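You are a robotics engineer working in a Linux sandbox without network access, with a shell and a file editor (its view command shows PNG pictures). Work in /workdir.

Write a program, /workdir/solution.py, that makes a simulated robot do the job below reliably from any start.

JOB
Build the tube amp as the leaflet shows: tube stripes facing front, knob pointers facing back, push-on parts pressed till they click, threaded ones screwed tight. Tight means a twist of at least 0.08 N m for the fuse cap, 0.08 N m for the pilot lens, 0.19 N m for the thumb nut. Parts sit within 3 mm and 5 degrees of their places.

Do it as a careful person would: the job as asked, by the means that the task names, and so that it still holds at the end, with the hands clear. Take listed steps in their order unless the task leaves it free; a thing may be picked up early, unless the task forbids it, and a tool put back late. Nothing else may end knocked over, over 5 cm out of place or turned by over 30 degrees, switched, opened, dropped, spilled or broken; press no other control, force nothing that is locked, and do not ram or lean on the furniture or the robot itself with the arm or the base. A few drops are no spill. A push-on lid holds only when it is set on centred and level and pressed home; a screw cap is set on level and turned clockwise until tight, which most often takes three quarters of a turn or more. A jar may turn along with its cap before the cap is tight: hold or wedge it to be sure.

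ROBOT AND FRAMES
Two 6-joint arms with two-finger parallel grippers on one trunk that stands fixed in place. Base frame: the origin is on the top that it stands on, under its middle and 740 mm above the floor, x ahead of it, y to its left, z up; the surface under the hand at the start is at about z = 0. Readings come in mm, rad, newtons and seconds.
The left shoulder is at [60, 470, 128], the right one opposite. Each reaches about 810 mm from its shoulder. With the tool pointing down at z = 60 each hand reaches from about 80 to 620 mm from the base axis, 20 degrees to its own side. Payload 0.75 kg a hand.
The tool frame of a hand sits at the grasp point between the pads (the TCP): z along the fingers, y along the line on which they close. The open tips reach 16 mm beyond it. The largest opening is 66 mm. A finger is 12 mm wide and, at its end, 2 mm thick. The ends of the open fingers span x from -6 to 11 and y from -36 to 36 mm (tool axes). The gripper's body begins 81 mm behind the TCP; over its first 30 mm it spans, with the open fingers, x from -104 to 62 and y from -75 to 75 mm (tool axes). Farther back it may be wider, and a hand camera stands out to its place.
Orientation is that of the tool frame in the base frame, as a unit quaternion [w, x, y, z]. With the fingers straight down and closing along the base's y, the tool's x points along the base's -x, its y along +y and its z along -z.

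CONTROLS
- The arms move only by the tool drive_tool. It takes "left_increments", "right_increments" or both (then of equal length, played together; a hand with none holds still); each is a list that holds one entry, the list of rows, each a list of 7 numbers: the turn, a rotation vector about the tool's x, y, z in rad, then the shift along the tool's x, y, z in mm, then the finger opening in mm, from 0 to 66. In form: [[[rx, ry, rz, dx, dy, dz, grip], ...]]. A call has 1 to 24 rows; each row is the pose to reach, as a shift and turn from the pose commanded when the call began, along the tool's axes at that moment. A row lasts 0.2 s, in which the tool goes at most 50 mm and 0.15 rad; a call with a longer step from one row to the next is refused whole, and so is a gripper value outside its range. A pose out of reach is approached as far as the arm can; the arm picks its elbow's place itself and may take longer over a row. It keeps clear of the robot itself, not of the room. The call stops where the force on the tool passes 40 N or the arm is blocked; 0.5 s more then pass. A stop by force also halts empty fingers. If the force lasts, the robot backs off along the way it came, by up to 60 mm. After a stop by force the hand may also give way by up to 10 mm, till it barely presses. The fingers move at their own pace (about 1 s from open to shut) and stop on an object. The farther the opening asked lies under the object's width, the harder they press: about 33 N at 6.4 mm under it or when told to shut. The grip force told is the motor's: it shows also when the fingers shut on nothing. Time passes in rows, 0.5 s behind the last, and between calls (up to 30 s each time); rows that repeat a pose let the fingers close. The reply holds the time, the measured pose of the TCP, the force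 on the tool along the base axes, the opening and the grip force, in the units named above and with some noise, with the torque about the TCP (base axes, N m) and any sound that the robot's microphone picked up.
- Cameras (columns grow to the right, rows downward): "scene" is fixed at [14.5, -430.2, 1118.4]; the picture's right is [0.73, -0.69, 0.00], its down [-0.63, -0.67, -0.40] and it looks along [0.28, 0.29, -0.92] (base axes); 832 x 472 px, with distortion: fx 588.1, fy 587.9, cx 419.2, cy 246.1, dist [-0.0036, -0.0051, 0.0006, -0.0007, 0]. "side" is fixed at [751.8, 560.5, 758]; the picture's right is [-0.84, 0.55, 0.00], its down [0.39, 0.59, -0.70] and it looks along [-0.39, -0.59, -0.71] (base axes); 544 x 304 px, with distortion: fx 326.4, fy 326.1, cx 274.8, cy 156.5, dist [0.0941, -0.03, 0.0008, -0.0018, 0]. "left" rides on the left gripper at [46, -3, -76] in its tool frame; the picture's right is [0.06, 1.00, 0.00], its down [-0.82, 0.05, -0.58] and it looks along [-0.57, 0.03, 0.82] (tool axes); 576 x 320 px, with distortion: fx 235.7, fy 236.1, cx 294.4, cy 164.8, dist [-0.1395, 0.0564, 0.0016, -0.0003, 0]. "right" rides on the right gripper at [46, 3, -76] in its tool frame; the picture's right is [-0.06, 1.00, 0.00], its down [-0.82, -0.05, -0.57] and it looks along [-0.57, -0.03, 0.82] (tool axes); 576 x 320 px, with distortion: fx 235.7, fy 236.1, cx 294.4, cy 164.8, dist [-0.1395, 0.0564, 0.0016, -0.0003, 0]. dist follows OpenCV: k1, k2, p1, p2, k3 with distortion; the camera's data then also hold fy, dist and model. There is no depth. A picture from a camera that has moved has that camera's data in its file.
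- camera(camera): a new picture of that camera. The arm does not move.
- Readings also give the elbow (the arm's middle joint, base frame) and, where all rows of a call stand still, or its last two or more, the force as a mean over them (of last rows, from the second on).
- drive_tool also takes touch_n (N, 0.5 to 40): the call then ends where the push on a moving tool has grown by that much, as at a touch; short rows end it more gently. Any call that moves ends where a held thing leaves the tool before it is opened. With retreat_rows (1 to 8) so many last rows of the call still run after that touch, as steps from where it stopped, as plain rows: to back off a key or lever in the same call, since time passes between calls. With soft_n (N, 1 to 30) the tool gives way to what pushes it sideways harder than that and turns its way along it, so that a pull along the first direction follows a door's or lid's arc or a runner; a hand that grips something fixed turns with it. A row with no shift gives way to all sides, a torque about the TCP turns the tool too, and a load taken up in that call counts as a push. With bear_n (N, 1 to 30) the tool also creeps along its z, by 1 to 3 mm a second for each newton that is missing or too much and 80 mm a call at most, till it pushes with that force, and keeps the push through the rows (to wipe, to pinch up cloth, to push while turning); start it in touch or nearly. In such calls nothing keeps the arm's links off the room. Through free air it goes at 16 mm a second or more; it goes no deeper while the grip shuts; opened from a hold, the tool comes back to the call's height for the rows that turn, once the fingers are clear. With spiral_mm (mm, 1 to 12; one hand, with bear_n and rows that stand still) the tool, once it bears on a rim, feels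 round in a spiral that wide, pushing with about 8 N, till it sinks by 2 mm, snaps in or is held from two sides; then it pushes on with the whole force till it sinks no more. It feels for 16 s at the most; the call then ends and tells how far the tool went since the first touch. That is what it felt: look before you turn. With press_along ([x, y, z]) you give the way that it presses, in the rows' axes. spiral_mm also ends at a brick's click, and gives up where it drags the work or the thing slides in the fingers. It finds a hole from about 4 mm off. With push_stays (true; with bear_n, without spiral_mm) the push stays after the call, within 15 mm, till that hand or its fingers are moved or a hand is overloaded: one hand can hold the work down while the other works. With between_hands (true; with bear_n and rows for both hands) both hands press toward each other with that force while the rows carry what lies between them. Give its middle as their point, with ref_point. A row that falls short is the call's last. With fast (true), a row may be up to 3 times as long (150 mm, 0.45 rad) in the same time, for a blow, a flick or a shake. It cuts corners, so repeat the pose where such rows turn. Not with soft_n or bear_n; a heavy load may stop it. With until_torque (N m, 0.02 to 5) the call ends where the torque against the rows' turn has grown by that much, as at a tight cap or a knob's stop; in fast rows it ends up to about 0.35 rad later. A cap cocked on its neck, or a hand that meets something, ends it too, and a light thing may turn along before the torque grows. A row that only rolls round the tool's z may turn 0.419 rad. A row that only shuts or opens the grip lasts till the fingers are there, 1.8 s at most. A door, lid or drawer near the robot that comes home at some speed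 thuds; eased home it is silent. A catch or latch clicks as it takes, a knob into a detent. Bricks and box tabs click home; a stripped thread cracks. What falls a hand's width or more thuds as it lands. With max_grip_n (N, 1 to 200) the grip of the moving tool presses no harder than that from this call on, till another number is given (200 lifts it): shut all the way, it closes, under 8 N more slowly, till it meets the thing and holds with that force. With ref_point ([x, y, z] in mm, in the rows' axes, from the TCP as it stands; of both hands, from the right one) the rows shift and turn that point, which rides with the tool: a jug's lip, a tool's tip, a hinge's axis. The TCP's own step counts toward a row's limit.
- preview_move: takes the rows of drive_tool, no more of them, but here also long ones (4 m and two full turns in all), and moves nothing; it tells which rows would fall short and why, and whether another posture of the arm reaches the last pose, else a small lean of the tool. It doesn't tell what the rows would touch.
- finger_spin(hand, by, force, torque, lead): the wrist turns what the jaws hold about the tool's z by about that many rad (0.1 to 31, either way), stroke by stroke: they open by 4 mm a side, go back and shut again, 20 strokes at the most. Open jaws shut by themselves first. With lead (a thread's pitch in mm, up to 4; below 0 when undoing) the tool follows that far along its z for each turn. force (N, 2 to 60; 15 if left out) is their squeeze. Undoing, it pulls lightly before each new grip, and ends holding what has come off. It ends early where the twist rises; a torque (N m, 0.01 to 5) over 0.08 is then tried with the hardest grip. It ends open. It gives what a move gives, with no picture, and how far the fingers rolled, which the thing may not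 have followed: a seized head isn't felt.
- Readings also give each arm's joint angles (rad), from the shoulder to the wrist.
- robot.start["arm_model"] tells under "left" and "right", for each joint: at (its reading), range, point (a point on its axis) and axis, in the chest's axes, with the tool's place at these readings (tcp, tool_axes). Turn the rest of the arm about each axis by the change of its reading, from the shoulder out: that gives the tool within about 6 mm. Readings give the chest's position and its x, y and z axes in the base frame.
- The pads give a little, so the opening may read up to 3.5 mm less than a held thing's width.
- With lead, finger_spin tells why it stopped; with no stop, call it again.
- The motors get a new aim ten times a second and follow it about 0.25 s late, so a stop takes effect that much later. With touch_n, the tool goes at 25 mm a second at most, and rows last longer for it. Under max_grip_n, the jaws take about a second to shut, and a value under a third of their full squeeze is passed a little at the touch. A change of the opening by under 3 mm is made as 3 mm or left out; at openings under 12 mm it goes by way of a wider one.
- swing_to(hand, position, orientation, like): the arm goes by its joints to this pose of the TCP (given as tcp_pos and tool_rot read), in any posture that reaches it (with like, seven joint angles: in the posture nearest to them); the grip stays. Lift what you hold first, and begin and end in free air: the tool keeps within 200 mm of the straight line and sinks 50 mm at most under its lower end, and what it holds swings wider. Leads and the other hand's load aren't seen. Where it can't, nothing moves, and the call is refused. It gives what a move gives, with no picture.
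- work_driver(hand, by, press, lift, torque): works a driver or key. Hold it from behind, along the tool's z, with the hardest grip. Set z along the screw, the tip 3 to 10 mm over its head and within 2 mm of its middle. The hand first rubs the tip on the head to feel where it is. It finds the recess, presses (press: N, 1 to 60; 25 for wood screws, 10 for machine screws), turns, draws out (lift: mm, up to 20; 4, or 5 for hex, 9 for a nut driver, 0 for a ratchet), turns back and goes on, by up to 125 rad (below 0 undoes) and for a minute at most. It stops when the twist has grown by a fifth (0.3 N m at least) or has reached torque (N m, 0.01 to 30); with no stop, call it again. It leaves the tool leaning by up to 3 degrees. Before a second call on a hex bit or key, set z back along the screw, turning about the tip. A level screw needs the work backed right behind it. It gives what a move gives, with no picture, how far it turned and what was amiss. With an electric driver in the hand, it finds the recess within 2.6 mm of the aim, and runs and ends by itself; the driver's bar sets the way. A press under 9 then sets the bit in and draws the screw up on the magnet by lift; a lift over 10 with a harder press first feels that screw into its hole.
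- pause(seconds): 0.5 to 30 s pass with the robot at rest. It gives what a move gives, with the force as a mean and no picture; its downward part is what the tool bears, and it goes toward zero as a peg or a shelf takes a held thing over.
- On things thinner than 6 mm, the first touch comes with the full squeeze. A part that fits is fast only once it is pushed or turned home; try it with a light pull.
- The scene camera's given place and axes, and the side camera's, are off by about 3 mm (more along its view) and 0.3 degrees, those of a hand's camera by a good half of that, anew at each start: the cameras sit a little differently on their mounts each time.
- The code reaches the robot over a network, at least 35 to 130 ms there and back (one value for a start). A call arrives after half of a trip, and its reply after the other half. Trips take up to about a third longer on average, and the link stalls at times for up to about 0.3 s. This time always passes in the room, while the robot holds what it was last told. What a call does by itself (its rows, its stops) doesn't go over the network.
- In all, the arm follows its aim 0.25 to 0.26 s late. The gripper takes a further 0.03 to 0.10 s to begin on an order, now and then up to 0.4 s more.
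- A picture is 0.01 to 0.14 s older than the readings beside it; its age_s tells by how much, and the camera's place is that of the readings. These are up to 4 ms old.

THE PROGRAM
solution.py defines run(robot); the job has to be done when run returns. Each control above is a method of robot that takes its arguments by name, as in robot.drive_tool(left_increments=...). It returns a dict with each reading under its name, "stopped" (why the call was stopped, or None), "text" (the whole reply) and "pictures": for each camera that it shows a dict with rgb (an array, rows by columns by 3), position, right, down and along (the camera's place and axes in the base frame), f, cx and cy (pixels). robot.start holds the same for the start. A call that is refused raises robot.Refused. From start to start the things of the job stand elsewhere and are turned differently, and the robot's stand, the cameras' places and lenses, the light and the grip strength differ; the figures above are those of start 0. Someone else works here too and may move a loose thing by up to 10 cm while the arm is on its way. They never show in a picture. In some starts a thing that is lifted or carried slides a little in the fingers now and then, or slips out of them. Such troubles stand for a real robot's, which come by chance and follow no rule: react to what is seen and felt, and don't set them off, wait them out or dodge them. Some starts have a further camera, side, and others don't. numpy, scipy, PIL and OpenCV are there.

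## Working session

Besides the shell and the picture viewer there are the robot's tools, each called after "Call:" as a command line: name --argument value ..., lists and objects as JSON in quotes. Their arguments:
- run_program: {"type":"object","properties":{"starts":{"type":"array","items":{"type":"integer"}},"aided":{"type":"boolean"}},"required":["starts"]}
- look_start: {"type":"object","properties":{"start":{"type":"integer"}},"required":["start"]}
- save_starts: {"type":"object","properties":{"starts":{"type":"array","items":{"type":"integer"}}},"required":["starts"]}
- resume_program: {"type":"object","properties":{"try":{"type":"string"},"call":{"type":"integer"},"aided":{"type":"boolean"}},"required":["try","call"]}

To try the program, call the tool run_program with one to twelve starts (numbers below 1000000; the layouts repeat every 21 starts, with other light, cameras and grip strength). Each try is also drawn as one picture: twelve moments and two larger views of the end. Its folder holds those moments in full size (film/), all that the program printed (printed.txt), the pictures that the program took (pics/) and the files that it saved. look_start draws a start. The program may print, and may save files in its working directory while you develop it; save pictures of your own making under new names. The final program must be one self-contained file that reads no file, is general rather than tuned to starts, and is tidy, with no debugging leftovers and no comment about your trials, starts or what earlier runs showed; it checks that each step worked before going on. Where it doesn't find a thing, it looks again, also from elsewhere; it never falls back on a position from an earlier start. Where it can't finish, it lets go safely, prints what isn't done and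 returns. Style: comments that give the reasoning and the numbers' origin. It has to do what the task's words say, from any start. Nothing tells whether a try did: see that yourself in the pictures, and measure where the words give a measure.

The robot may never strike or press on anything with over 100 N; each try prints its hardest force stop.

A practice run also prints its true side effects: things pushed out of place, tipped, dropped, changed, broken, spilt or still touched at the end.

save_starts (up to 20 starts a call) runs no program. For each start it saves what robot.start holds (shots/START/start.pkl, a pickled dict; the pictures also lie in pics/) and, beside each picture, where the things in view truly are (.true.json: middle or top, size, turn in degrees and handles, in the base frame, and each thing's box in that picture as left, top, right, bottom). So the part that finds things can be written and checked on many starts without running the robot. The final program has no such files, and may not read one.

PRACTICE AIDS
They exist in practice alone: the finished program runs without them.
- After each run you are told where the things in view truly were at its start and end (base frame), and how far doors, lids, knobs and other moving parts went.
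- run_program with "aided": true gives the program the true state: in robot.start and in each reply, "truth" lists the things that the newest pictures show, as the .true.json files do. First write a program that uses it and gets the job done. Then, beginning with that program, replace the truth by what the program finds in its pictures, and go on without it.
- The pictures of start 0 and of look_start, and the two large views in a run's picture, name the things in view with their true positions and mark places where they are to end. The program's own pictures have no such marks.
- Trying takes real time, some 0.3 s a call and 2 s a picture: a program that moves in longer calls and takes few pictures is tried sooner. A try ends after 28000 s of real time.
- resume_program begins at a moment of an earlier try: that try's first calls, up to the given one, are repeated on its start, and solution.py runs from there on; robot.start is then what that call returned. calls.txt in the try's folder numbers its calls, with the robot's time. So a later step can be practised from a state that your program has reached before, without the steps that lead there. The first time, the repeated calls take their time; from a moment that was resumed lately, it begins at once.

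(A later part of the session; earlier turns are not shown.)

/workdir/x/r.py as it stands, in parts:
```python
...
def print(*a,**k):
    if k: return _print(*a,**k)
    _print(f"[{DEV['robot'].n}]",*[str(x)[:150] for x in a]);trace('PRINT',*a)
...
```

```bash
cd /workdir && cat src/e_things.py
```

```text
# ------------------------------------------------------------------------------------------------
# Things: finding them in pictures and keeping track of them
# ------------------------------------------------------------------------------------------------

MODEL_ERROR = spread(0.3, 0.15)  # edges are never quite where a model has them
SIZE_ERROR = 0.015  # blur makes dark things look smaller and light ones larger, and so misleads on their distance
FAINT_MARK, CLEAR_MARK = 0.35, 0.6  # seen from in front a mark scores 0.65 to 0.8; seen from the side it scores less and misleads


def grid(xs, ys, step):
    """Rows and columns of points on the table."""
    return np.stack(np.meshgrid(np.arange(xs[0], xs[1] + 1e-6, step), np.arange(ys[0], ys[1] + 1e-6, step), [0.0]), -1)[:, :, 0]


class Thing:
    """Something rigid, with its pose and the covariance of that pose's twist."""

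    def __init__(self, shape, body, frame=None, doubt=None):
        self.shape, self.body, self.frame, self.doubt = shape, body, frame, doubt

    def solids(self):
        return [] if self.frame is None else [solid.moved(self.frame) for solid in self.body]

    def refine(self, view, solids, view_doubt=None):
        """A Kalman update from one picture. Gives the share of the thing's marks that were hit, or None if it isn't in view."""
        lever = carried(place_of(self.frame) - view.eye)
        outer = lever @ (view.doubt if view_doubt is None else view_doubt) @ lever.T + MODEL_ERROR
        sight = np.r_[0, 0, 0, place_of(self.frame) - view.eye]
        outer += np.outer(sight, sight) * SIZE_ERROR ** 2
        prior = 2 * (self.doubt + outer)
        found = fit(view, self.shape, self.frame, prior, solids)
        if found is not None and found.share >= 0.5:
            twist, noise = found.alone(self.frame, prior)
            gain = self.doubt @ inv(self.doubt + noise + outer)
            self.frame, self.doubt = nudged(self.frame, gain @ twist), (np.eye(6) - gain) @ self.doubt
        return found and found.share


class Stand(Thing):
    """The chassis, a board or the leaflet: it stands flat on the table and may slide when it is pushed."""

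    def covers(self, points):
        """Whether these points lie over or under its body."""
        return self.solids()[0].distance(points * [1, 1, 0] + BOARD_TOP / 2 * Z) < 0

    def search(self, views, xs, ys, yaws=(0, 360)):
        """Tries every place and turn within these bounds, then the best ones more finely."""
        def best(places, yaws, blur):
            results = []
            for yaw in yaws:
                scores = evidence(views, self.shape, pose(places) @ turn(Z, yaw), np.ones((len(views), len(places))), blur)
                results.append((scores.max(), yaw, places[scores.argmax()]))
            return sorted(results, key=lambda result: -result[0])

        rough, near = best(grid(xs, ys, 8).reshape(-1, 3), rad(np.arange(*yaws, 4)), 2.0), grid((-8, 8), (-8, 8), 2).reshape(-1, 3)
        score, yaw, place = max((best(place + near, yaw + rad(np.arange(-3, 3.1)), 1.0)[0] for _, yaw, place in rough[:8]),
                                key=lambda result: result[0])
        self.frame, self.doubt = pose(place) @ turn(Z, yaw), spread((0.02, 0.02, 1.5), (6, 6, 0.1))
        return score


@dataclass(eq=False)
class Kind:
    name: str
    count: int
    board: int  # on which of the two it is laid out
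    core: float  # the height of a point deep in the part ...
    paint: str  # ... that shows this paint from every side
    sections: tuple  # its bulk as cylinders: z from, z to, radius
    rests: tuple  # the angles of its axis from the vertical at which it can lie
    grips: tuple  # where along it the fingers may take it
    width: float  # between the fingers
    clutter: float = 0.96  # the most that rings, shadows and glints score as this part in close pictures
    twin: str = ""  # what it may be taken for from afar

    def __post_init__(self):
        self.shape = SHAPES[self.name]
        self.round = isinstance(self.shape, Turned)
        self.body = [cylinder(0, 0, (low, high), radius) for low, high, radius in self.sections] if self.round else [GUARD_BODY]
        self.height = self.sections[-1][1]
        self.marked = self.round and self.shape.mark is not None
        self.size = max(self.core, self.height - self.core, self.sections[-1][2])
        # Spheres that fill it: rows of x, y, z and radius.
        if self.round:
            rows = []
            for low, high, radius in self.sections:
                small = min(radius, (high - low) / 2)
                around = np.unique((ring(0, 0, 0, radius - small, count=8)[:, :2]).round(3), axis=0)
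                rows += [(*at, z, small) for z in np.linspace(low + small, high - small, int((high - low - 1) / small)) for at in around]
            self.spheres = np.array(rows)
        else:
            self.spheres = np.array([(x, y, 4, 4) for x in np.linspace(-114, 114, 20) for y in (-19, 0, 19)])
        # The tool's poses on it, by grip and by spin about its axis. A grip is a place on the part, a lean of the
        # hand about the line on which the fingers close, and a depth between the fingers.
        places = [h * Z for h in self.grips] if self.round else [(x, 0, 4) for x in self.grips]
        ways = list(itertools.product(places, range(-150, 151, 15)))
        if self.round and self.height < 40:  # where a small part stands on its head, the tips must stay off the table
            ways += itertools.product([(self.height - 11) * Z], range(135, 226, 15))
        grips = np.array([pose(place) @ turn(Y, rad(lean)) @ HAND_DOWN @ shift(-PAD, 0, -depth) for place, lean in ways for depth in (5, 10)])
        self.opening, self.spins = self.width + 10, 36 if self.round else 2
        hand = hand_spheres(self.opening)
        grips = grips[clearance(self.body, apply(grips, hand[:, :3]), hand[:, 3]) > 2.5]
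        self.grasps = self.spun(np.arange(self.spins)) @ grips[:, None]

    def spun(self, steps):
        return turn(Z, steps * 2 * np.pi / self.spins)

    def fits_among(self, solids, frames, slack):
        """Whether a part in these poses is clear of the solids."""
        return clearance(solids, apply(frames, self.spheres[:, :3]), self.spheres[:, 3]) > -slack

    def rest_height(self, pitch):
        """How high the core is when the part rests on a flat top at this angle."""
        return max((self.core - z) * np.cos(pitch) + radius * np.sin(pitch) for low, high, radius in self.sections for z in (low, high))


# In the order of the search: what is told apart most easily comes first and then stands in the way of mistakes.
ANY_WAY = (0, 60, 90, 120, 150, 180)
KINDS = {kind.name: kind for kind in (
    Kind("shield", 3, 0, 31, "red", ((0, 62, 14.8),), (0, 90, 180), (50, 40, 30), 28.6),
    Kind("capacitor", 2, 0, 38, "blue", ((0, 76, 13.6),), (0, 90, 180), (64, 52, 38), 27.2),
    Kind("thumb nut", 2, 1, 9, "brass", ((0, 4, 7), (4, 14, 12.8)), (0, 90, 180), (9, 11), 25.6),
    Kind("guard", 1, 1, 8, "grey", ((0, 8, 118),), (0,), (-50, -25, 0, 25, 50), 46),
    Kind("rectifier", 1, 0, 56, "dark", ((0, 14, 9), (14, 34, 16), (34, 85, 14.4)), (0, 90), (62, 52, 44), 28.8),
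    Kind("power tube", 2, 0, 60, "dark", ((0, 14, 9), (14, 34, 16), (34, 93, 14.4)), (0, 90), (70, 58, 44), 28.8),
    Kind("small tube", 3, 0, 46, "grey", ((0, 7, 6), (7, 55, 10.5)), (0, 90), (38, 30), 21),
    Kind("knob", 3, 1, 11, "grey", ((0, 18, 11.5),), (0, 95, 180), (9, 12), 21.4, clutter=1.2),
    Kind("pilot lens", 1, 1, 15, "green", ((0, 7, 6), (7, 18, 11.7), (18, 24.6, 5)), ANY_WAY, (12.5,), 23.4, 0.88, "fuse cap"),
    Kind("fuse cap", 1, 1, 28, "grey", ((0, 21.3, 3), (21.3, 35, 12.1)), ANY_WAY[1:], (28,), 24.2, twin="pilot lens"),
)}


class Part(Thing):
    def __init__(self, kind, frame):
        super().__init__(kind.shape, kind.body, frame, spread(4, 2))
        self.kind = kind
        self.sure = False  # whether close pictures have shown that it is of this kind ...
        self.checked = False  # ... and, since the last trouble, where it is
        self.hold = None  # its pose in the tool's frame while it is held
        self.seat = None  # where it has been set in on the chassis
        self.origin = None  # the seat or place that it was last taken from

    @property
    def core(self):
        return place_of(self.frame) + self.kind.core * axis_of(self.frame)

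    @property
    def oriented(self):
        """Whether its turn about its axis is known, as far as that matters."""
        return not self.kind.marked or isinstance(self.shape, Marked)

    @property
    def load(self):
        """Its spheres in the axes of the tool that holds it."""
        return np.c_[apply(self.hold, self.kind.spheres[:, :3]), self.kind.spheres[:, 3]]

    def refine(self, view, solids, view_doubt=None):
        """Only the mark tells how a round part is turned about its axis; without it the fit drifts round by degrees."""
        before, share = self.frame, super().refine(view, solids, view_doubt)
        if isinstance(self.shape, Marked) and not self.shape.shows(apply(inv(before), [view.eye])[0]):
            self.frame = self.frame @ turn(Z, -yaw_of(inv(before) @ self.frame))
        return share

    def taken_for(self, kind):
        """A part of another kind in its place."""
        return Part(kind, self.frame @ shift(z=self.kind.core - kind.core))

    def straighten(self):
        """What stands or lies nearly straight does so exactly: the table tells that better than the pictures."""
        axis = axis_of(self.frame)
        for rest in (Z, -Z, unit(axis * [1, 1, 0])):
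            if angle_between(axis, rest) < rad(4):
                self.frame = aligned(self.frame @ shift(z=self.kind.core), rest) @ shift(z=-self.kind.core)

    def move(self, frame):
        turned = np.kron(np.eye(2), frame[:3, :3] @ self.frame[:3, :3].T)
        self.frame, self.doubt = frame, turned @ self.doubt @ turned.T

    def loosen(self, degrees, mm, frame=None):
        """Allows for a turn and a shift that no picture has shown yet: about the core, or along the axes of a frame."""
        frame = pose(self.core) if frame is None else frame
        lever = carried(place_of(self.frame - frame)) @ np.kron(np.eye(2), frame[:3, :3])
        self.doubt = self.doubt + lever @ spread(degrees, mm) @ lever.T

    def find_mark(self, views, solids):
        """Turns the pose about the part's axis till the stripe or pointer meets the pictures'. Gives how well it does, up to 1."""
        shape = self.kind.shape
        frames = self.frame @ turn(Z, rad(np.arange(0, 360, 2)))
        total, count = 0, 0.3
        for view in views:
            uv, across = view.normals(shape.mark, inv(frames) @ view.frame)
            seen = shape.facing_mark(apply(inv(frames), [view.eye])[:, 0]) > 0.3
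            seen &= view.sees(apply(frames, shape.mark[:, :3]), solids).all(1)
            # Both of its edges must be there, for one alone may be a highlight's.
            total += seen * view.agreement(view.slopes(0.8), uv, across, shape.mark[:, 6]).reshape(len(frames), 2, -1).mean(2).min(1)
            count += seen
        best = np.argmax(total / count)
        if (total / count)[best] > FAINT_MARK:
            self.frame, self.shape = frames[best], Marked(shape)
            self.doubt[:3, :3] += np.outer(axis_of(self.frame), axis_of(self.frame)) * rad(3) ** 2
        return (total / count)[best]

    def match(self, views, solids):
        """Fits the part and its mark to close views. Gives the share of its edges that are hit, and how clearly the mark shows."""
        self.shape = self.kind.shape
        share = np.median([self.refine(view, solids) or 0 for view in views])
        mark = self.find_mark(views, solids) if self.kind.marked else 1
        if isinstance(self.shape, Marked):
            for view in views:
                self.refine(view, solids)
        return share, mark


@dataclass(eq=False)
class Seat:
    """Where a part is to go: a socket of the chassis, a ring of a board, or just a place on the table."""
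    kind: Kind
    stand: Stand
    spot: np.ndarray  # the part's pose in the stand's frame once it is home
    rims: tuple = ()  # how high above home it is where it has to get past an edge, from the top down
    play: float = 0.0  # how high it stays till it is pressed or screwed home
    torque: float = 0.0  # in N m, if it is screwed in
    part: Part = None
    fast: bool = False

    @property
    def depth(self):
        return max(self.rims, default=0)

    @property
    def filled(self):
        return self.part is not None and self.part.seat is self

    @property
    def frame(self):
        return self.spot if self.stand is None else self.stand.frame @ self.spot

    def holds(self, frames):
        """Whether a part in these poses stands in it, if only loosely."""
        x, y, z = np.moveaxis(place_of(inv(self.frame) @ frames), -1, 0)
        return (np.hypot(x, y) < 6) & (z > -6) & (z < self.depth + 4) & (axis_of(frames)[..., 2] > 0.85)


def chassis_seats(chassis):
    """The leaflet's steps 2 to 9, in its order. Heights are those of the part's lower end: at home, and at each edge that it must get past."""
    rows = [("fuse cap", [FUSE_AT], 57.7, [FUSE_TOP], 4, 0.08),
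            ("pilot lens", [LENS_AT], 59, [LENS_TOP], 4, 0.08),
            ("knob", KNOBS_AT, 59, [SHAFT_TOP], 1, 0),
            ("small tube", SMALL_AT, 58.5, [SMALL_TOP], 1, 0),
            ("shield", SMALL_AT, 56, [110, SMALL_TOP], 2, 0),
            ("capacitor", CLAMPS_AT, 56, [CLAMP_TOP], 1, 0),
            ("power tube", OCTALS_AT[:2], 57, [OCTAL_TOP], 1, 0),
            ("rectifier", OCTALS_AT[2:], 57, [OCTAL_TOP], 1, 0),
            ("guard", [(0, 0)], POST_TOP, [STUD_TOP], 0, 0),
            ("thumb nut", POSTS_AT, 168, [STUD_TOP], 4, 0.19)]
    return [Seat(KINDS[name], chassis, shift(*at, home), tuple(np.subtract(rims, home)), play, torque)
            for name, places, home, rims, play, torque in rows for at in places]


def evidence(views, shape, frames, weights, blur):
    """The likeness over all views. A view counts by its weight; what few views show counts less."""
    total, count = np.zeros(len(frames)), np.full(len(frames), 0.3)
    for view, weight in zip(views, weights):
        some = weight > 0
        if some.any():
            score, share = likeness(view, shape, frames[some], blur)
            total[some] += weight[some] * share * score
            count[some] += weight[some] * share
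    return total / count


def view_weights(views, points, solids):
    """How much each view tells about each point: nothing if it is hidden or far, and less from beyond 300 mm."""
    big, weights = [solid for solid in solids if solid.half.min() > 12], []
    for view in views:
        weight = np.minimum(300 / norm(points - view.eye, axis=-1), 1) ** 2
        weight[weight < 0.45] = 0
        weight[weight > 0] *= view.sees(points[weight > 0], big)
        weights.append(weight)
    return np.array(weights)


def promising(kind, views, cores, weights):
    """How promising each place for a core is: all views should show its paint there, among edges of every direction."""
    total = 0
    for view, weight in zip(views, weights):
        slopes, scale = view.slopes(1.3).astype(np.float32), min(0.5 * kind.size, 12) * view.focal[0] / 300
        xx, xy, yy = (cv2.GaussianBlur(slopes[..., i] * slopes[..., j], (0, 0), scale) for i, j in ((0, 0), (0, 1), (1, 1)))
        corner = np.sqrt(np.maximum(xx + yy - (kind.size < 30) * np.hypot(xx - yy, 2 * xy), 0))  # a long part's edges are parallel
        painted = cv2.GaussianBlur((view.paints >> PAINTS.index(kind.paint) & 1).astype(np.float32), (0, 0), 2)
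        total = total + weight * view.lookup(corner * (0.15 + painted ** 2), view.project(cores))
    return total / (weights.sum(0) + 0.5)


def seek(kind, views, places, weights, solids, sockets, guesses, random):
    """Seeks parts of a kind that rest on a grid of places or near one of the guessed poses. They are clear of the solids,
    or stand in one of the sockets. The weights are those of view_weights for the places. Gives scores and poses, the best first."""
    to_origin = shift(z=-kind.core)
    heights = np.array([kind.rest_height(pitch) for pitch in rad(kind.rests)])
    starts = [(frame @ inv(to_origin), view_weights(views, apply(frame, [kind.core * Z]), solids)[:, 0]) for frame in guesses]
    for pitch, height, promise in zip(rad(kind.rests), heights, promising(kind, views, places + heights[:, None, None, None] * Z, weights[:, None])):
        cores = places + height * Z
        promise[promise > 0] *= clearance(solids, cores[promise > 0][:, None], 0) > 3
        promise *= promise >= 0.6 * cv2.dilate(promise, np.ones((9, 9)))  # so that one bold thing can't take all tries
        best = np.unravel_index(np.argsort(-promise, None)[:min(int(6000 / kind.size), np.count_nonzero(promise))], promise.shape)
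        turns = 1 if kind.round and np.sin(pitch) < 0.01 else int(kind.size)
        frames = (pose(cores[best][:, None]) @ turn(Z, np.arange(turns) * 2 * np.pi / turns) @ turn(Y, pitch)).reshape(-1, 4, 4)
        tried = np.repeat(weights[:, best[0], best[1]], turns, 1)
        scores = evidence(views, kind.shape, frames @ to_origin, tried, 2.0)
        left = kind.fits_among(solids, frames @ to_origin, 6 if kind.round else 30)
        for _ in range(4 + 3 * kind.count):
            if left.any():
                i = np.flatnonzero(left)[scores[left].argmax()]
                starts.append((frames[i], tried[:, i]))
                left &= (norm(place_of(frames) - place_of(frames[i]), axis=1) > 12) | (axis_of(frames) @ axis_of(frames[i]) < 0)
    if not starts:
        return []

    # Each start climbs by random steps that get smaller.
    frames, weights = (np.array(column) for column in zip(*starts))
    for step, blur in ((2.0, 2.0), (2.0, 2.0), (1.5, 2.0), (1.5, 1.3), (1.0, 1.3), (0.7, 1.0), (0.4, 1.0)):
        twists = random.normal(0, step * np.r_[np.array([0.7, 0.7, 1]) / kind.size, 1, 1, 0.7], (len(frames), 40, 6))
        # Along its length a long part looks much the same, the guard even from stripe to stripe.
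        twists[:, 20:, 3:] += frames[:, None, :3, 2 * kind.round] * random.normal(0, step * kind.size / 12, (len(frames), 20, 1))
        twists[:, 0] = 0
        tried = nudged(frames[:, None], twists)
        scores = evidence(views, kind.shape, tried.reshape(-1, 4, 4) @ to_origin, np.repeat(weights.T, 40, 1), blur).reshape(-1, 40)
        scores -= ~np.any([kind.fits_among(solids, tried @ to_origin, 4)] + [seat.holds(tried @ to_origin) for seat in sockets], 0)
        frames, scores = tried[np.arange(len(frames)), scores.argmax(1)], scores.max(1)
    return [(scores[i], frames[i] @ to_origin) for i in np.argsort(-scores)]
```

```bash
cd /workdir && cat src/f_cell.py
```

```text
# ------------------------------------------------------------------------------------------------
# The work cell: what stands where, and ways through it
# ------------------------------------------------------------------------------------------------

TABLE = box((-150, 900), (-900, 900), (-100, 0))
# The stretch of table that the arms can work on.
FIELD_X, FIELD_Y = (80, 580), (-580, 505)
HALVES = ((10, FIELD_Y[1]), (FIELD_Y[0], -10))  # the left arm's share of it and the right arm's
TALLEST = 110  # no loose part is higher: a tube in its ring reaches 103


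def rod(start, end, radius):
    middle = aligned(pose(np.add(start, end) / 2), np.subtract(end, start))
    return Solid(middle, np.array([radius, radius, norm(np.subtract(end, start)) / 2]), True)


class Cell:
    def __init__(self, robot):
        self.robot, self.ear = robot, Ear()
        self.arms = [Arm(robot, side, self.ear) for side in ("left", "right")]
        self.random = np.random.default_rng(1)
        # The trunk is a pole that rises from the origin and leans back by 0.3; each arm stands on a foot under its shoulder.
        # All are taken as wide as the robot itself keeps its arms off them.
        self.furniture = [TABLE, cylinder(0, 0, (0, 90), 55), rod((0, 0, 0), (-240, 0, 800), 52)]
        self.furniture += [cylinder(*arm.shoulder[:2], zs, radius) for arm in self.arms for zs, radius in (((0, 90), 120), ((0, 130), 92))]
        self.chassis = Stand(CHASSIS, [CHASSIS_BODY, *CHASSIS_FITTINGS])
        self.boards = [Stand(TUBE_BOARD, [BOARD_BODY, *TUBE_BOARD_FITTINGS]), Stand(KNOB_BOARD, [BOARD_BODY, *KNOB_BOARD_FITTINGS])]
        self.leaflet = Stand(LEAFLET, [LEAFLET_BODY])
        self.seats, self.parts = chassis_seats(self.chassis), []
        self.unseen = [box(FIELD_X, FIELD_Y, (0, STUD_TOP)), box((480, 700), (-660, -170), (0, 300))]  # may hold things not yet found
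        self.last_seen = {}  # by kind, where a missing part last was
        self.mistakes = []  # kind and place of what looked like a part only from afar

    def things(self, but=()):
        """The solids of all that stands on the table."""
        return [solid for thing in [self.chassis, *self.boards, self.leaflet, *self.parts] if thing not in but for solid in thing.solids()]

    def loose_solids(self, but=()):
        return [solid for part in self.parts if not part.seat and part not in but for solid in part.solids()]

    def solids(self, arm, but=()):
        """All that this arm must keep clear of."""
        other = self.other(arm)
        joints = [place_of(frame) for frame in joint_frames(other.shoulder, other.joints)]
        links = [rod(joints[1], joints[2], 50), rod(joints[2], joints[4], 50), box((-105, 65), (-78, 78), (-230, TIP)).moved(other.tool)]
        return self.furniture + links + self.things([*but, arm.part])

    def gaps(self, arm, joints, opening, solids, load=None):
        """The least gap between the solids and the arm, its hand and its load (spheres in tool axes)."""
        spheres = hand_spheres(opening) if load is None else np.vstack([hand_spheres(opening), load])
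        links, radii = arm_spheres(arm.shoulder, joints)
        return np.minimum(clearance(solids, apply(arm.tool_at(joints), spheres[:, :3]), spheres[:, 3]),
                          clearance(solids, links[..., 4:, :], radii[4:]))

    def route(self, arm, goal):
        """Joint angles, a row apart, on a free way to the goal. Ways grow from both ends, first upward and then
        at random, till two of them can be joined."""
        ends, solids = np.array([arm.joints, goal]), self.solids(arm)
        opening, load = (arm.width, arm.part.load) if arm.part else (max(arm.opening, arm.width), None)
        outline = BODY_SPHERES[:, :3] if load is None else np.vstack([BODY_SPHERES, load])[:, :3]
        end_gaps = [(group, self.gaps(arm, ends, opening, group, load)) for group in (solids, self.unseen)]

        def leg(start, end):
            """Steps that move no part of the hand by much more than 12 mm."""
            points = apply(arm.tool_at(np.linspace(start, end, 13)), np.vstack([outline, TIP * Z]))
            return np.linspace(start, end, int(norm(np.diff(points, axis=0), axis=-1).max()) + 2)[1:]

        def free(start, end, boldness):
            """The hand strays some 10 mm from a fast path; near the ends it may be as close to things as it is there."""
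            path = leg(start, end)
            allowance = 0.2 * (1 - boldness) * norm(place_of(arm.tool_at(path))[:, None] - place_of(arm.tool_at(ends)), axis=-1) - 1.5
            return all(np.all(self.gaps(arm, path, opening, group, load) >= np.minimum((gaps + allowance).min(1), 20 - 10 * boldness))
                       for group, gaps in end_gaps)

        def raised(joints, height):
            """The tool that much higher, or if that is out of reach, the wrist drawn in with its angles kept."""
            out = arm.joints_for(shift(z=height) @ arm.tool_at(joints))
            if joint_slack(out) > 0 and np.abs(out - joints).max() < 0.8:
                return out
            return np.clip(joints + height / 400 * np.array([0, -1, 0, 0, np.cos(joints[3]), 0]), JOINT_LOW, JOINT_HIGH)

        def stops():
            trees = [[[end]] for end in ends]
            if free(*ends, 0):
                return ends
            for n in range(400):
                tree, others, boldness = trees[n % 2], trees[1 - n % 2], min(n / 150, 1)
                if n < 8:
                    way, stop = tree[-1], raised(tree[-1][-1], 45)
                else:
                    way = tree[self.random.integers(len(tree))]
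                    stop = raised(way[-1], self.random.uniform(0, 80)) + self.random.normal(0, self.random.uniform(0.02, 0.4), 6)
                if joint_slack(stop) >= 0 and free(way[-1], stop, boldness):
                    tree.append(way + [stop])
                    for other in sorted(others, key=lambda other: norm(other[-1] - stop))[:4]:
                        if free(stop, other[-1], boldness):
                            return (tree[-1] + other[::-1])[::1 - 2 * (n % 2)]
            raise Trouble(f"no free way for the {arm.side} arm")

        way = stops()
        path = np.vstack([leg(start, end) for start, end in zip(way, way[1:])])
        # Three steps make a row in the open, one near things.
        row = np.cumsum(1 / np.clip(self.gaps(arm, path, opening, solids, load) // 8, 1, 3) + 1e-6).astype(int)
        return path[np.r_[np.diff(row, prepend=0)[:-1] > 0, True]]

    def travel(self, arm, joints):
        stopped = arm.follow(self.route(arm, joints), rest=1)
        if stopped:
            raise Trouble(f"the {arm.side} arm was stopped on its way: {stopped}")

    def other(self, arm):
        return self.arms[1 - self.arms.index(arm)]

    def park(self, arm):
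        """Beside its own foot an arm is out of the other's way and out of the scene camera's view of the table."""
        joints = arm.joints_for(shift(200, np.sign(arm.shoulder[1]) * 560, 300) @ HAND_DOWN)
        if np.abs(joints - arm.joints).max() > 0.15:
            self.travel(arm, joints)

    def viewpoints(self, arm, targets, distances, tilts, count=150):
        """Free postures that aim the hand's camera at one of the targets, from a distance and at an angle from
        straight above within these bounds. Gives their joint angles and camera poses."""
        n, random = 8000, self.random
        about = turn(Z, random.uniform(0, 2 * np.pi, n))
        cameras = about @ turn(Y, rad(random.uniform(*tilts, n))) @ turn(Z, random.uniform(0, 2 * np.pi, n)) @ HAND_DOWN
        aim = cameras[:, :3, :3] @ unit(np.array([0, -0.25, 1]))  # the fingers cover part of the picture's lower half
        cameras[:, :3, 3] = random.choice(np.reshape(targets, (-1, 3)), n) - aim * random.uniform(*distances, (n, 1))
        joints = arm.joints_for(cameras @ inv(arm.mount))
        keep = np.flatnonzero(joint_slack(joints) > 0.03)[:3 * count]
        if len(keep):
            keep = keep[self.gaps(arm, joints[keep], arm.opening, self.solids(arm) + self.unseen) >= 18][:count]
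        return joints[keep], cameras[keep]

    def look_from_best(self, arm, joints, merits):
        """Takes a picture from the posture of the highest merit, less a little for the way there."""
        for i in np.argsort(0.1 * np.abs(joints - arm.joints).max(1) - merits)[:8]:
            try:
                self.travel(arm, joints[i])
                return self.look(arm)
            except Trouble:
                continue
        raise Trouble(f"the {arm.side} arm finds no place to look from")

    def look(self, arm):
        """A picture by the hand's camera. Where it shows the chassis, that tells the arm's errors and
        how far the chassis has slid: a Kalman update of both."""
        view, chassis = arm.picture(), self.chassis
        if arm.part:
            arm.part.move(arm.tool @ arm.part.hold)

        def seen_through_errors():
            """The twist of the chassis that the picture would show for each error and each slide."""
            lever = carried(place_of(chassis.frame) - place_of(arm.tool @ arm.mount))
            return np.hstack([-lever @ arm.error_slopes(), np.eye(6)]), lever

        slopes, lever = seen_through_errors()
        doubt, unmodelled = block_diag(arm.doubt, chassis.doubt), lever @ VIEW_ERROR @ lever.T
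        prior = slopes @ doubt @ slopes.T + unmodelled
        found = fit(view, CHASSIS, chassis.frame, 2 * prior, self.things()[1:])
        # Right fits hit 60 to 90 percent of the marks, wrong ones under 40.
        view.tracked = found is not None and found.hits >= 40 and found.share >= 0.5
        if view.tracked:
            seen, noise = found.alone(chassis.frame, 2 * prior)
            noise += unmodelled + spread((0.25, 0.25, 0.05), 0.15)  # a model error, as for all things
            seen, errors, frame, change = inv(view.frame) @ nudged(chassis.frame, seen), arm.errors, chassis.frame, np.zeros(24)
            for _ in range(2):
                slopes, _ = seen_through_errors()
                gain = doubt @ slopes.T @ inv(slopes @ doubt @ slopes.T + noise)
                change = gain @ (twist_between(chassis.frame, arm.tool @ arm.mount @ seen) + slopes @ change)
                arm.errors, chassis.frame = errors + change[:18], nudged(frame, change[18:])
            doubt = (np.eye(24) - gain @ slopes) @ doubt
            arm.doubt, chassis.doubt = doubt[:18, :18], doubt[18:, 18:]
            arm.locate(view)
            for part in self.parts:
                if part is arm.part:
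                    part.move(arm.tool @ part.hold)
                elif part.seat:
                    part.move(chassis.frame @ inv(frame) @ part.frame)
        return view

    def slid(self):
        """Allows for the chassis having slid a little under a push."""
        self.chassis.doubt = self.chassis.doubt + spread((0, 0, 0.15), (0.4, 0.4, 0))

    def calibrate(self, arm):
        """Looks at the chassis from the postures that tell most about the arm's errors. Gives the views."""
        targets = apply(self.chassis.frame, grid((-120, 120), (-70, 40), 10).reshape(-1, 3) + PLATE * Z)
        joints, _ = self.viewpoints(arm, targets, (170, 300), (0, 50))
        views = []
        while sum(view.tracked for view in views) < 7:  # after seven the next view is foreseen within 0.5 mm
            if len(views) > 14:
                raise Trouble(f"the {arm.side} camera does not make out the chassis")
            news = [np.linalg.slogdet(np.eye(6) + inv(4 * VIEW_ERROR) @ slopes @ arm.doubt @ slopes.T)[1]
                    for slopes in map(arm.error_slopes, joints)]
            views.append(self.look_from_best(arm, joints, 0.4 * np.array(news)))
            joints = joints[np.abs(joints - arm.joints).max(1) > 0.15]
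        return views

    def survey(self, arm, xs, ys, times=3):
        """Takes pictures till the table within these bounds has been seen so many times from near, as far as the arm can."""
        def sighted(camera):
            """Marks the points that lie in the picture's upper part or between the fingers."""
            x, y, z = np.moveaxis((points - camera[..., None, :3, 3]) @ camera[..., :3, :3], -1, 0)
            steep = camera[..., None, 2, 3] > 0.62 * np.sqrt(x * x + y * y + z * z)
            return steep & (z < 380) & (y > -0.62 * z) & (np.abs(x) < 1.1 * z) & ((y < -0.12 * z) | (y < 0.6 * z) & (np.abs(x) < 0.25 * z))

        points = self.places(xs, ys)[::5, ::5].reshape(-1, 3)
        points = points[clearance(self.obstacles(self.parts), points[:, None] + 10 * Z, 0) > 0]
        joints, cameras = self.viewpoints(arm, points, (210, 310), (0, 35), 300)
        sights, views = sighted(cameras), []
        wanted = times * sights.any(0).astype(float)
        while len(views) < 5 * times and len(joints) and (wanted > 0).mean() > 0.04:
            merits = (sights * wanted ** 2).sum(1)
            views.append(self.look_from_best(arm, joints, 3 * merits / merits.max()))
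            wanted = np.maximum(wanted - sighted(views[-1].frame), 0)
            fresh = norm(place_of(cameras) - views[-1].eye, axis=1) > 70
            joints, cameras, sights = joints[fresh], cameras[fresh], sights[fresh]
        return views

    def scene_views(self):
        for arm in self.arms:
            self.park(arm)
        return [View(self.ear.listen(self.robot.camera(camera="scene"))["pictures"]["scene"], "scene")]

    def get_to_know(self):
        """Finds chassis and boards in the scene camera's picture, learns the arms' errors and finds the parts."""
        scene = self.scene_views()
        self.chassis.search(scene, (180, 480), (-200, 120))
        self.chassis.doubt = np.zeros((6, 6))  # it defines the world till it is touched
        self.boards[0].search(scene, (240, 440), (140, 360))
        self.boards[1].search(scene, (240, 440), (-480, -280))
        self.unseen[0] = box(FIELD_X, FIELD_Y, (0, TALLEST))
        views = []
        for arm, ys in zip(self.arms, HALVES):
            fresh = self.calibrate(arm) + self.survey(arm, FIELD_X, ys)
            self.park(arm)
            for view in fresh:
                arm.locate(view)
            views += fresh
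        self.leaflet.search([view for view in views if view.eye[1] < -150], (460, 580), (-480, -340), (-16, 17))
        self.find_parts(KINDS.values(), views, FIELD_X, FIELD_Y)
        self.unseen = []
        lens = KINDS["pilot lens"]  # if it hides its dome, the fuse cap may have been taken for it
        if not all(self.inspect(part) for part in list(self.parts) if part.kind is lens):
            self.look_for(lens)

    def follow_stands(self):
        """Finds out by the scene camera whether someone has moved the chassis or a board, with all that is on it."""
        scene = self.scene_views()
        for stand in (self.chassis, *self.boards):
            (x, y, _), yaw, moved = place_of(stand.frame), np.degrees(yaw_of(stand.frame)), Stand(stand.shape, stand.body)
            stayed = moved.search(scene, (x - 4, x + 4), (y - 4, y + 4), (yaw, yaw + 1))
            if moved.search(scene, (x - 112, x + 112), (y - 112, y + 112), (yaw - 40, yaw + 41)) > 1.3 * stayed:
                for part in self.parts:
                    if stand.covers(part.core):
                        part.move(moved.frame @ inv(stand.frame) @ part.frame)
                stand.frame, stand.doubt = moved.frame, moved.doubt

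    def missing(self, kind):
        return kind.count - sum(part.kind is kind for part in self.parts)

    def look_for(self, kind):
        """Surveys the table till no part of this kind is missing: first round the place where one was last seen."""
        areas, place = [(FIELD_X, FIELD_Y)], self.last_seen.pop(kind, None)
        if place is not None:  # it may have been moved by 100 mm, or have rolled
            areas.insert(0, (np.clip(place[0] + [-130, 130], *FIELD_X), np.clip(place[1] + [-130, 130], *FIELD_Y)))
        for xs, ys in areas:
            if not self.missing(kind):
                return
            views, known = [], self.unseen
            self.unseen = known + [box(xs, ys, (0, TALLEST))]
            try:
                for arm, half in zip(self.arms, HALVES):
                    if np.ptp(np.clip(ys, *half)) > 10:
                        self.park(self.other(arm))
                        views += self.survey(arm, xs, np.clip(ys, *half))
            finally:
                self.unseen = known
            for _ in range(2 if xs is not FIELD_X else 4):
                for part in self.find_parts([kind], views, xs, ys) if self.missing(kind) else ():
                    self.inspect(part)

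    def floors(self, points):
        """The places under these points on which something may rest."""
        places = points * [1.0, 1, 0]
        for stand in (*self.boards, self.chassis):
            places[stand.covers(places), 2] = 2 * stand.body[0].half[2]
        return places

    def places(self, xs, ys):
        return self.floors(grid(xs, ys, 4))

    def rings(self, kind):
        """The seats in which the boards hold parts of this kind."""
        tubes, knobs = self.boards
        rings = {"small tube": (tubes, SMALL_RINGS, 10.5, 6), "power tube": (tubes, BIG_RINGS, 10, 14), "rectifier": (tubes, BIG_RINGS, 10, 14),
                 "fuse cap": (knobs, [FUSE_RING], 8.7, 21), "pilot lens": (knobs, [LENS_RING], 9, 7), "guard": (knobs, [(0, -60)], 20, 0)}
        board, places, height, depth = rings.get(kind.name, (None, [], 0, 0))
        return [Seat(kind, board, shift(*at, height), (depth,) * (depth > 0), 2) for at in places]

    def sockets(self, kind):
        """All seats in which a loose part of this kind may stand."""
        return self.rings(kind) + [seat for seat in self.seats if seat.kind is kind and not seat.fast]

    def obstacles(self, but=()):
        """The solids in which no part can be: all but the tops that it may rest on."""
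        fittings = [solid for board in self.boards for solid in board.solids()[1:]]
        return self.furniture[1:] + fittings + self.things([*but, *self.boards])

    def find_parts(self, kinds, views, xs, ys):
        """Adds the parts of these kinds that are missing from the list, as far as the views show them within the bounds. Gives them."""
        for stand in (*self.boards, self.leaflet):
            for view in views:
                if norm(view.eye - place_of(stand.frame)) < 450:
                    stand.refine(view, self.things([stand]))
        places, known = self.places(xs, ys), len(self.parts)
        weights = view_weights(views, places + 15 * Z, self.things())

        def plausibility(kind, frame):
            """Parts are laid out on their board, and what has proved a mistake is tried again only for want of anything better."""
            core = apply(frame, [kind.core * Z])[0]
            astray = self.boards[kind.board].solids()[0].distance(core) > 130
            return 0.75 ** astray * 0.6 ** sum(kind is mistaken and norm(place - core) < 15 for mistaken, place in self.mistakes)

        for kind in filter(self.missing, kinds):
            homes = [seat for seat in self.sockets(kind) if seat.part or seat not in self.seats]
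            found = seek(kind, views, places, weights, self.furniture + self.things(), homes, [seat.frame for seat in homes], self.random)
            for score, frame in sorted(((score * plausibility(kind, frame), frame) for score, frame in found), key=lambda find: -find[0]):
                if self.missing(kind) and score > 0.25 and kind.fits_among(self.loose_solids(), frame, 5):
                    self.parts.append(Part(kind, frame))
        return self.parts[known:]

    def look_closely(self, arm, part, earlier):
        """A picture of the part from near, from another side than the earlier ones and so that its ends and mark show."""
        joints, cameras = self.viewpoints(arm, part.core, (125, 190), (0, 66))
        eyes, others = place_of(cameras), [solid for solid in self.things([part]) if solid.half.min() > 5]

        def shown(points, cameras):
            hidden = [np.any([solid.hides(points, eye, 3) for solid in others], 0) for eye in place_of(cameras)]
            return arm.would_show(cameras, points) & ~np.array(hidden, bool).reshape(len(cameras), len(points))

        def mark_shown(cameras):
            """For each camera and each spin of the part: how squarely the mark would show, from 0 to 1."""
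            frames = part.frame @ turn(Z, rad(np.arange(0, 360, 15)))
            middles = apply(frames, [part.kind.shape.mark[:, :3].mean(0)])[:, 0]
            square = np.clip(3 * part.kind.shape.facing_mark(apply(inv(frames), place_of(cameras))).T - 1.1, 0, 1)
            return square * shown(middles, cameras) * (middles[:, 2] > part.core[2] - 45)

        sights = unit(eyes - part.core)
        apart = np.min([angle_between(sights, view.eye - part.core) for view in earlier] + [np.full(len(eyes), rad(55))], 0)
        slant = np.abs(np.sin(2 * angle_between(sights, axis_of(part.frame))))
        whole = shown(apply(part.frame, np.r_[part.kind.spheres[:, :3], [part.kind.core * Z]]), cameras).mean(1)
        merits = 2 * apart + slant + 4 * whole - norm(eyes - part.core, axis=1) / 150
        if isinstance(part.shape, Marked):
            merits += 5 * mark_shown(cameras)[:, 0]
        elif part.kind.marked:
            searched = mark_shown(np.reshape([view.frame for view in earlier], (-1, 4, 4))).max(0, initial=0)
            merits += 10 * np.maximum(mark_shown(cameras) - searched, 0).mean(1)
        return self.look_from_best(arm, joints, merits)

    def nearest_arm(self, point):
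        return min(self.arms, key=lambda arm: norm(point - arm.shoulder))

    def examine(self, part, views):
        """Finds the part's pose in close views. Gives its likeness plus the share of its edges that are hit, by how much
        it beats every quite different pose, and how clearly its mark shows."""
        kind, others = part.kind, self.things([part])
        places = self.places(*(part.core[:2, None] + [-8, 8]))
        # A loose neighbour that seems to be in its way may itself be wrongly placed.
        solids = [TABLE] + self.things([other for other in self.parts if not kind.fits_among(other.solids(), part.frame, 3)])
        found = seek(kind, views, places, view_weights(views, places + 15 * Z, others), solids, self.sockets(kind), [part.frame], self.random)
        score, frame = found[0]
        rival = max([other for other, way in found if axis_of(way) @ axis_of(frame) < 0.5], default=0)
        part.frame, part.doubt = frame, spread(4, 2)
        share, mark = part.match(views, others)
        return score + share, score - rival, mark

    def inspect(self, part):
        """Takes close pictures till the part's pose is beyond doubt. Says whether it is there, and else drops it from the list."""
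        arm = self.nearest_arm(part.core)
        self.park(self.other(arm))
        views = [self.look_closely(arm, part, [])]
        while len(views) < (7 if part.kind.marked else 5):
            views.append(self.look_closely(arm, part, views))
            score, lead, mark = self.examine(part, views)
            clear = lead > 0.05 and mark > CLEAR_MARK + 0.05 or len(views) > 3 and mark > CLEAR_MARK
            if clear and score > part.kind.clutter + 0.15 or len(views) > 2 and score < 0.8:
                break
        if mark < CLEAR_MARK:
            part.shape = part.kind.shape
        if score < part.kind.clutter:
            self.mistakes.append((part.kind, part.core))
        if self.is_twin(part, views, score):
            return False
        if score < part.kind.clutter:
            self.unseen += part.solids() if score > 0.85 else []  # something may be there all the same
            self.lose(part)
            return False
        part.straighten()
        part.sure = part.checked = True
        return True

    def read_mark(self, part):
        """Takes close pictures of a seated part till its mark shows. Gives how far that is turned from its place, or None."""
        arm, views = self.nearest_arm(apply(part.seat.frame, [(0, -150, 100)])[0]), []  # a stripe shows only from the front
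        self.park(self.other(arm))
        while len(views) < 4:
            views.append(self.look_closely(arm, part, views))
            expected, part.frame, part.doubt = part.frame, part.seat.frame, spread(0.7, 0.7)
            if part.match(views, self.things([part]))[1] > CLEAR_MARK and len(views) > 1:
                return yaw_of(inv(part.seat.frame) @ part.frame)
            if not part.oriented:
                part.frame, part.shape = expected, Marked(part.kind.shape)
        return None

    def is_twin(self, part, views, score):
        """Whether the close views show the part's twin rather than itself. If so, the two change names in the list."""
        kind = KINDS.get(part.kind.twin)
        listed = [other for other in self.parts if other.kind is kind]
        if not kind or part.sure or any(other.sure for other in listed):
            return False
        twin, rest = part.taken_for(kind), [other for other in self.parts if other not in (part, *listed)]
        self.parts[self.parts.index(part)] = twin
        twin.sure = self.examine(twin, views)[0] > max(score, kind.clutter)
        self.parts = rest + ([twin] + [other.taken_for(part.kind) for other in listed] if twin.sure else [part] + listed)
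        return twin.sure

    def lose(self, part):
        self.parts.remove(part)
        self.last_seen[part.kind], part.seat = part.core, None
```

```bash
cd /workdir && python3 -m pyflakes core.py 2>&1 | head; python3 - <<'E'
import ast,re,collections
s=open('core.py').read()
t=ast.parse(s)
names=collections.Counter()
for n in ast.walk(t):
    if isinstance(n,ast.Name) and isinstance(n.ctx,ast.Load): names[n.id]+=1
    if isinstance(n,ast.Attribute) and isinstance(n.ctx,ast.Load): names[n.attr]+=1
for n in ast.walk(t):
    if isinstance(n,(ast.FunctionDef,ast.ClassDef)) and not names[n.name] and not n.name.startswith('__'): print('unused def',n.name)
    if isinstance(n,ast.Name) and isinstance(n.ctx,ast.Store) and not names[n.id] and n.id!='_': print('unused name',n.id,n.lineno)
    if isinstance(n,ast.Attribute) and isinstance(n.ctx,ast.Store) and not names[n.attr]: print('unused attr',n.attr,n.lineno)
    if isinstance(n,(ast.Import,ast.ImportFrom)):
        for a in n.names:
            if not names[a.asname or a.name]: print('unused import',a.name)
    if isinstance(n,ast.FunctionDef):
        used={m.id for m in ast.walk(n) if isinstance(m,ast.Name) and isinstance(m.ctx,ast.Load)}
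        for a in n.args.args:
            if a.arg not in used and a.arg!='self': print('unused arg',n.name,a.arg)
        st={m.id for m in ast.walk(n) if isinstance(m,ast.Name) and isinstance(m.ctx,ast.Store)}
        for x in st-used-{'_'}: print('unused local',n.name,x)
print(max(map(len,s.split('\n'))))
for i,l in enumerate(s.split('\n')):
    if len(l)>145: print(i,len(l))
E
grep -n "set_fingers(\|\.torque\|\.camera\b\|View(" core.py; grep -n "\.camera\b\|View(\|torque" fake.py x/dev.py x/r.py lv.py
```

```text
python3.13: No module named pyflakes
unused import field
unused def wrap
unused def run
unused arg marks eye
unused arg sketches eye
149
1193 149
309:        self.camera, self.frame = camera, camera_pose(picture)
747:        self.lens = View(robot.start["pictures"][side], side)
783:        picture = self.ear.listen(self.robot.camera(camera=self.side))["pictures"][self.side]
786:        view = View(picture, self.side)
889:    def set_fingers(self, opening, **options):
1448:        return [View(self.ear.listen(self.robot.camera(camera="scene"))["pictures"]["scene"], "scene")]
1749:        return costs + (seat.torque > 0) * 2.5 / (turns + 0.3), turns
1937:        arm.set_fingers(0)
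1955:        arm.set_fingers(max(part.kind.opening, arm.width + 8))
2000:        arm.set_fingers(part.kind.opening)  # shut, they would hide the part from the camera
2092:        arm.set_fingers(part.kind.opening)
2221:        (self.screw_in if seat.torque else self.push_on)(seat)
2242:        ear, pushed = self.cell.ear, [seat for seat in self.seats[::-1] if seat.fast and seat.play and not seat.torque]
2263:            if cell.inspect(part) and seat.torque and seat.holds(part.frame) and axis_of(part.frame)[2] > np.cos(rad(8)):
fake.py:17:        if 'stroke' in fr and 'until_torque' in k:
fake.py:19:            if s.strokes>4: s.r["stopped"]="torque";s.cmd[h]=s.q[h]
fake.py:22:        elif not(k.get('until_torque') and s.r['stopped']): s.sync(a)
x/dev.py:28:                trace('   ',h[0],'>'.join(stack().split('>')[-2:]),len(rows),o or '',f"t{r['time']:.0f} p{place_of(T)} w{r[h+'_width']} F{np.array(r[h+'_ft_force'])} Tz{np.dot(r[h+'_wrist_torque'],R[:,2]):.2f}/{r[h+'_wrist_torque'][2]:.2f}",extra(r))
lv.py:12:    pic=json.load(open(l['file']));pic['rgb']=np.array(Image.open(l['file'][:-4]+'png').convert('RGB'));v=View(pic,l['side']);a=l['arms'][l['side']=='right']
```

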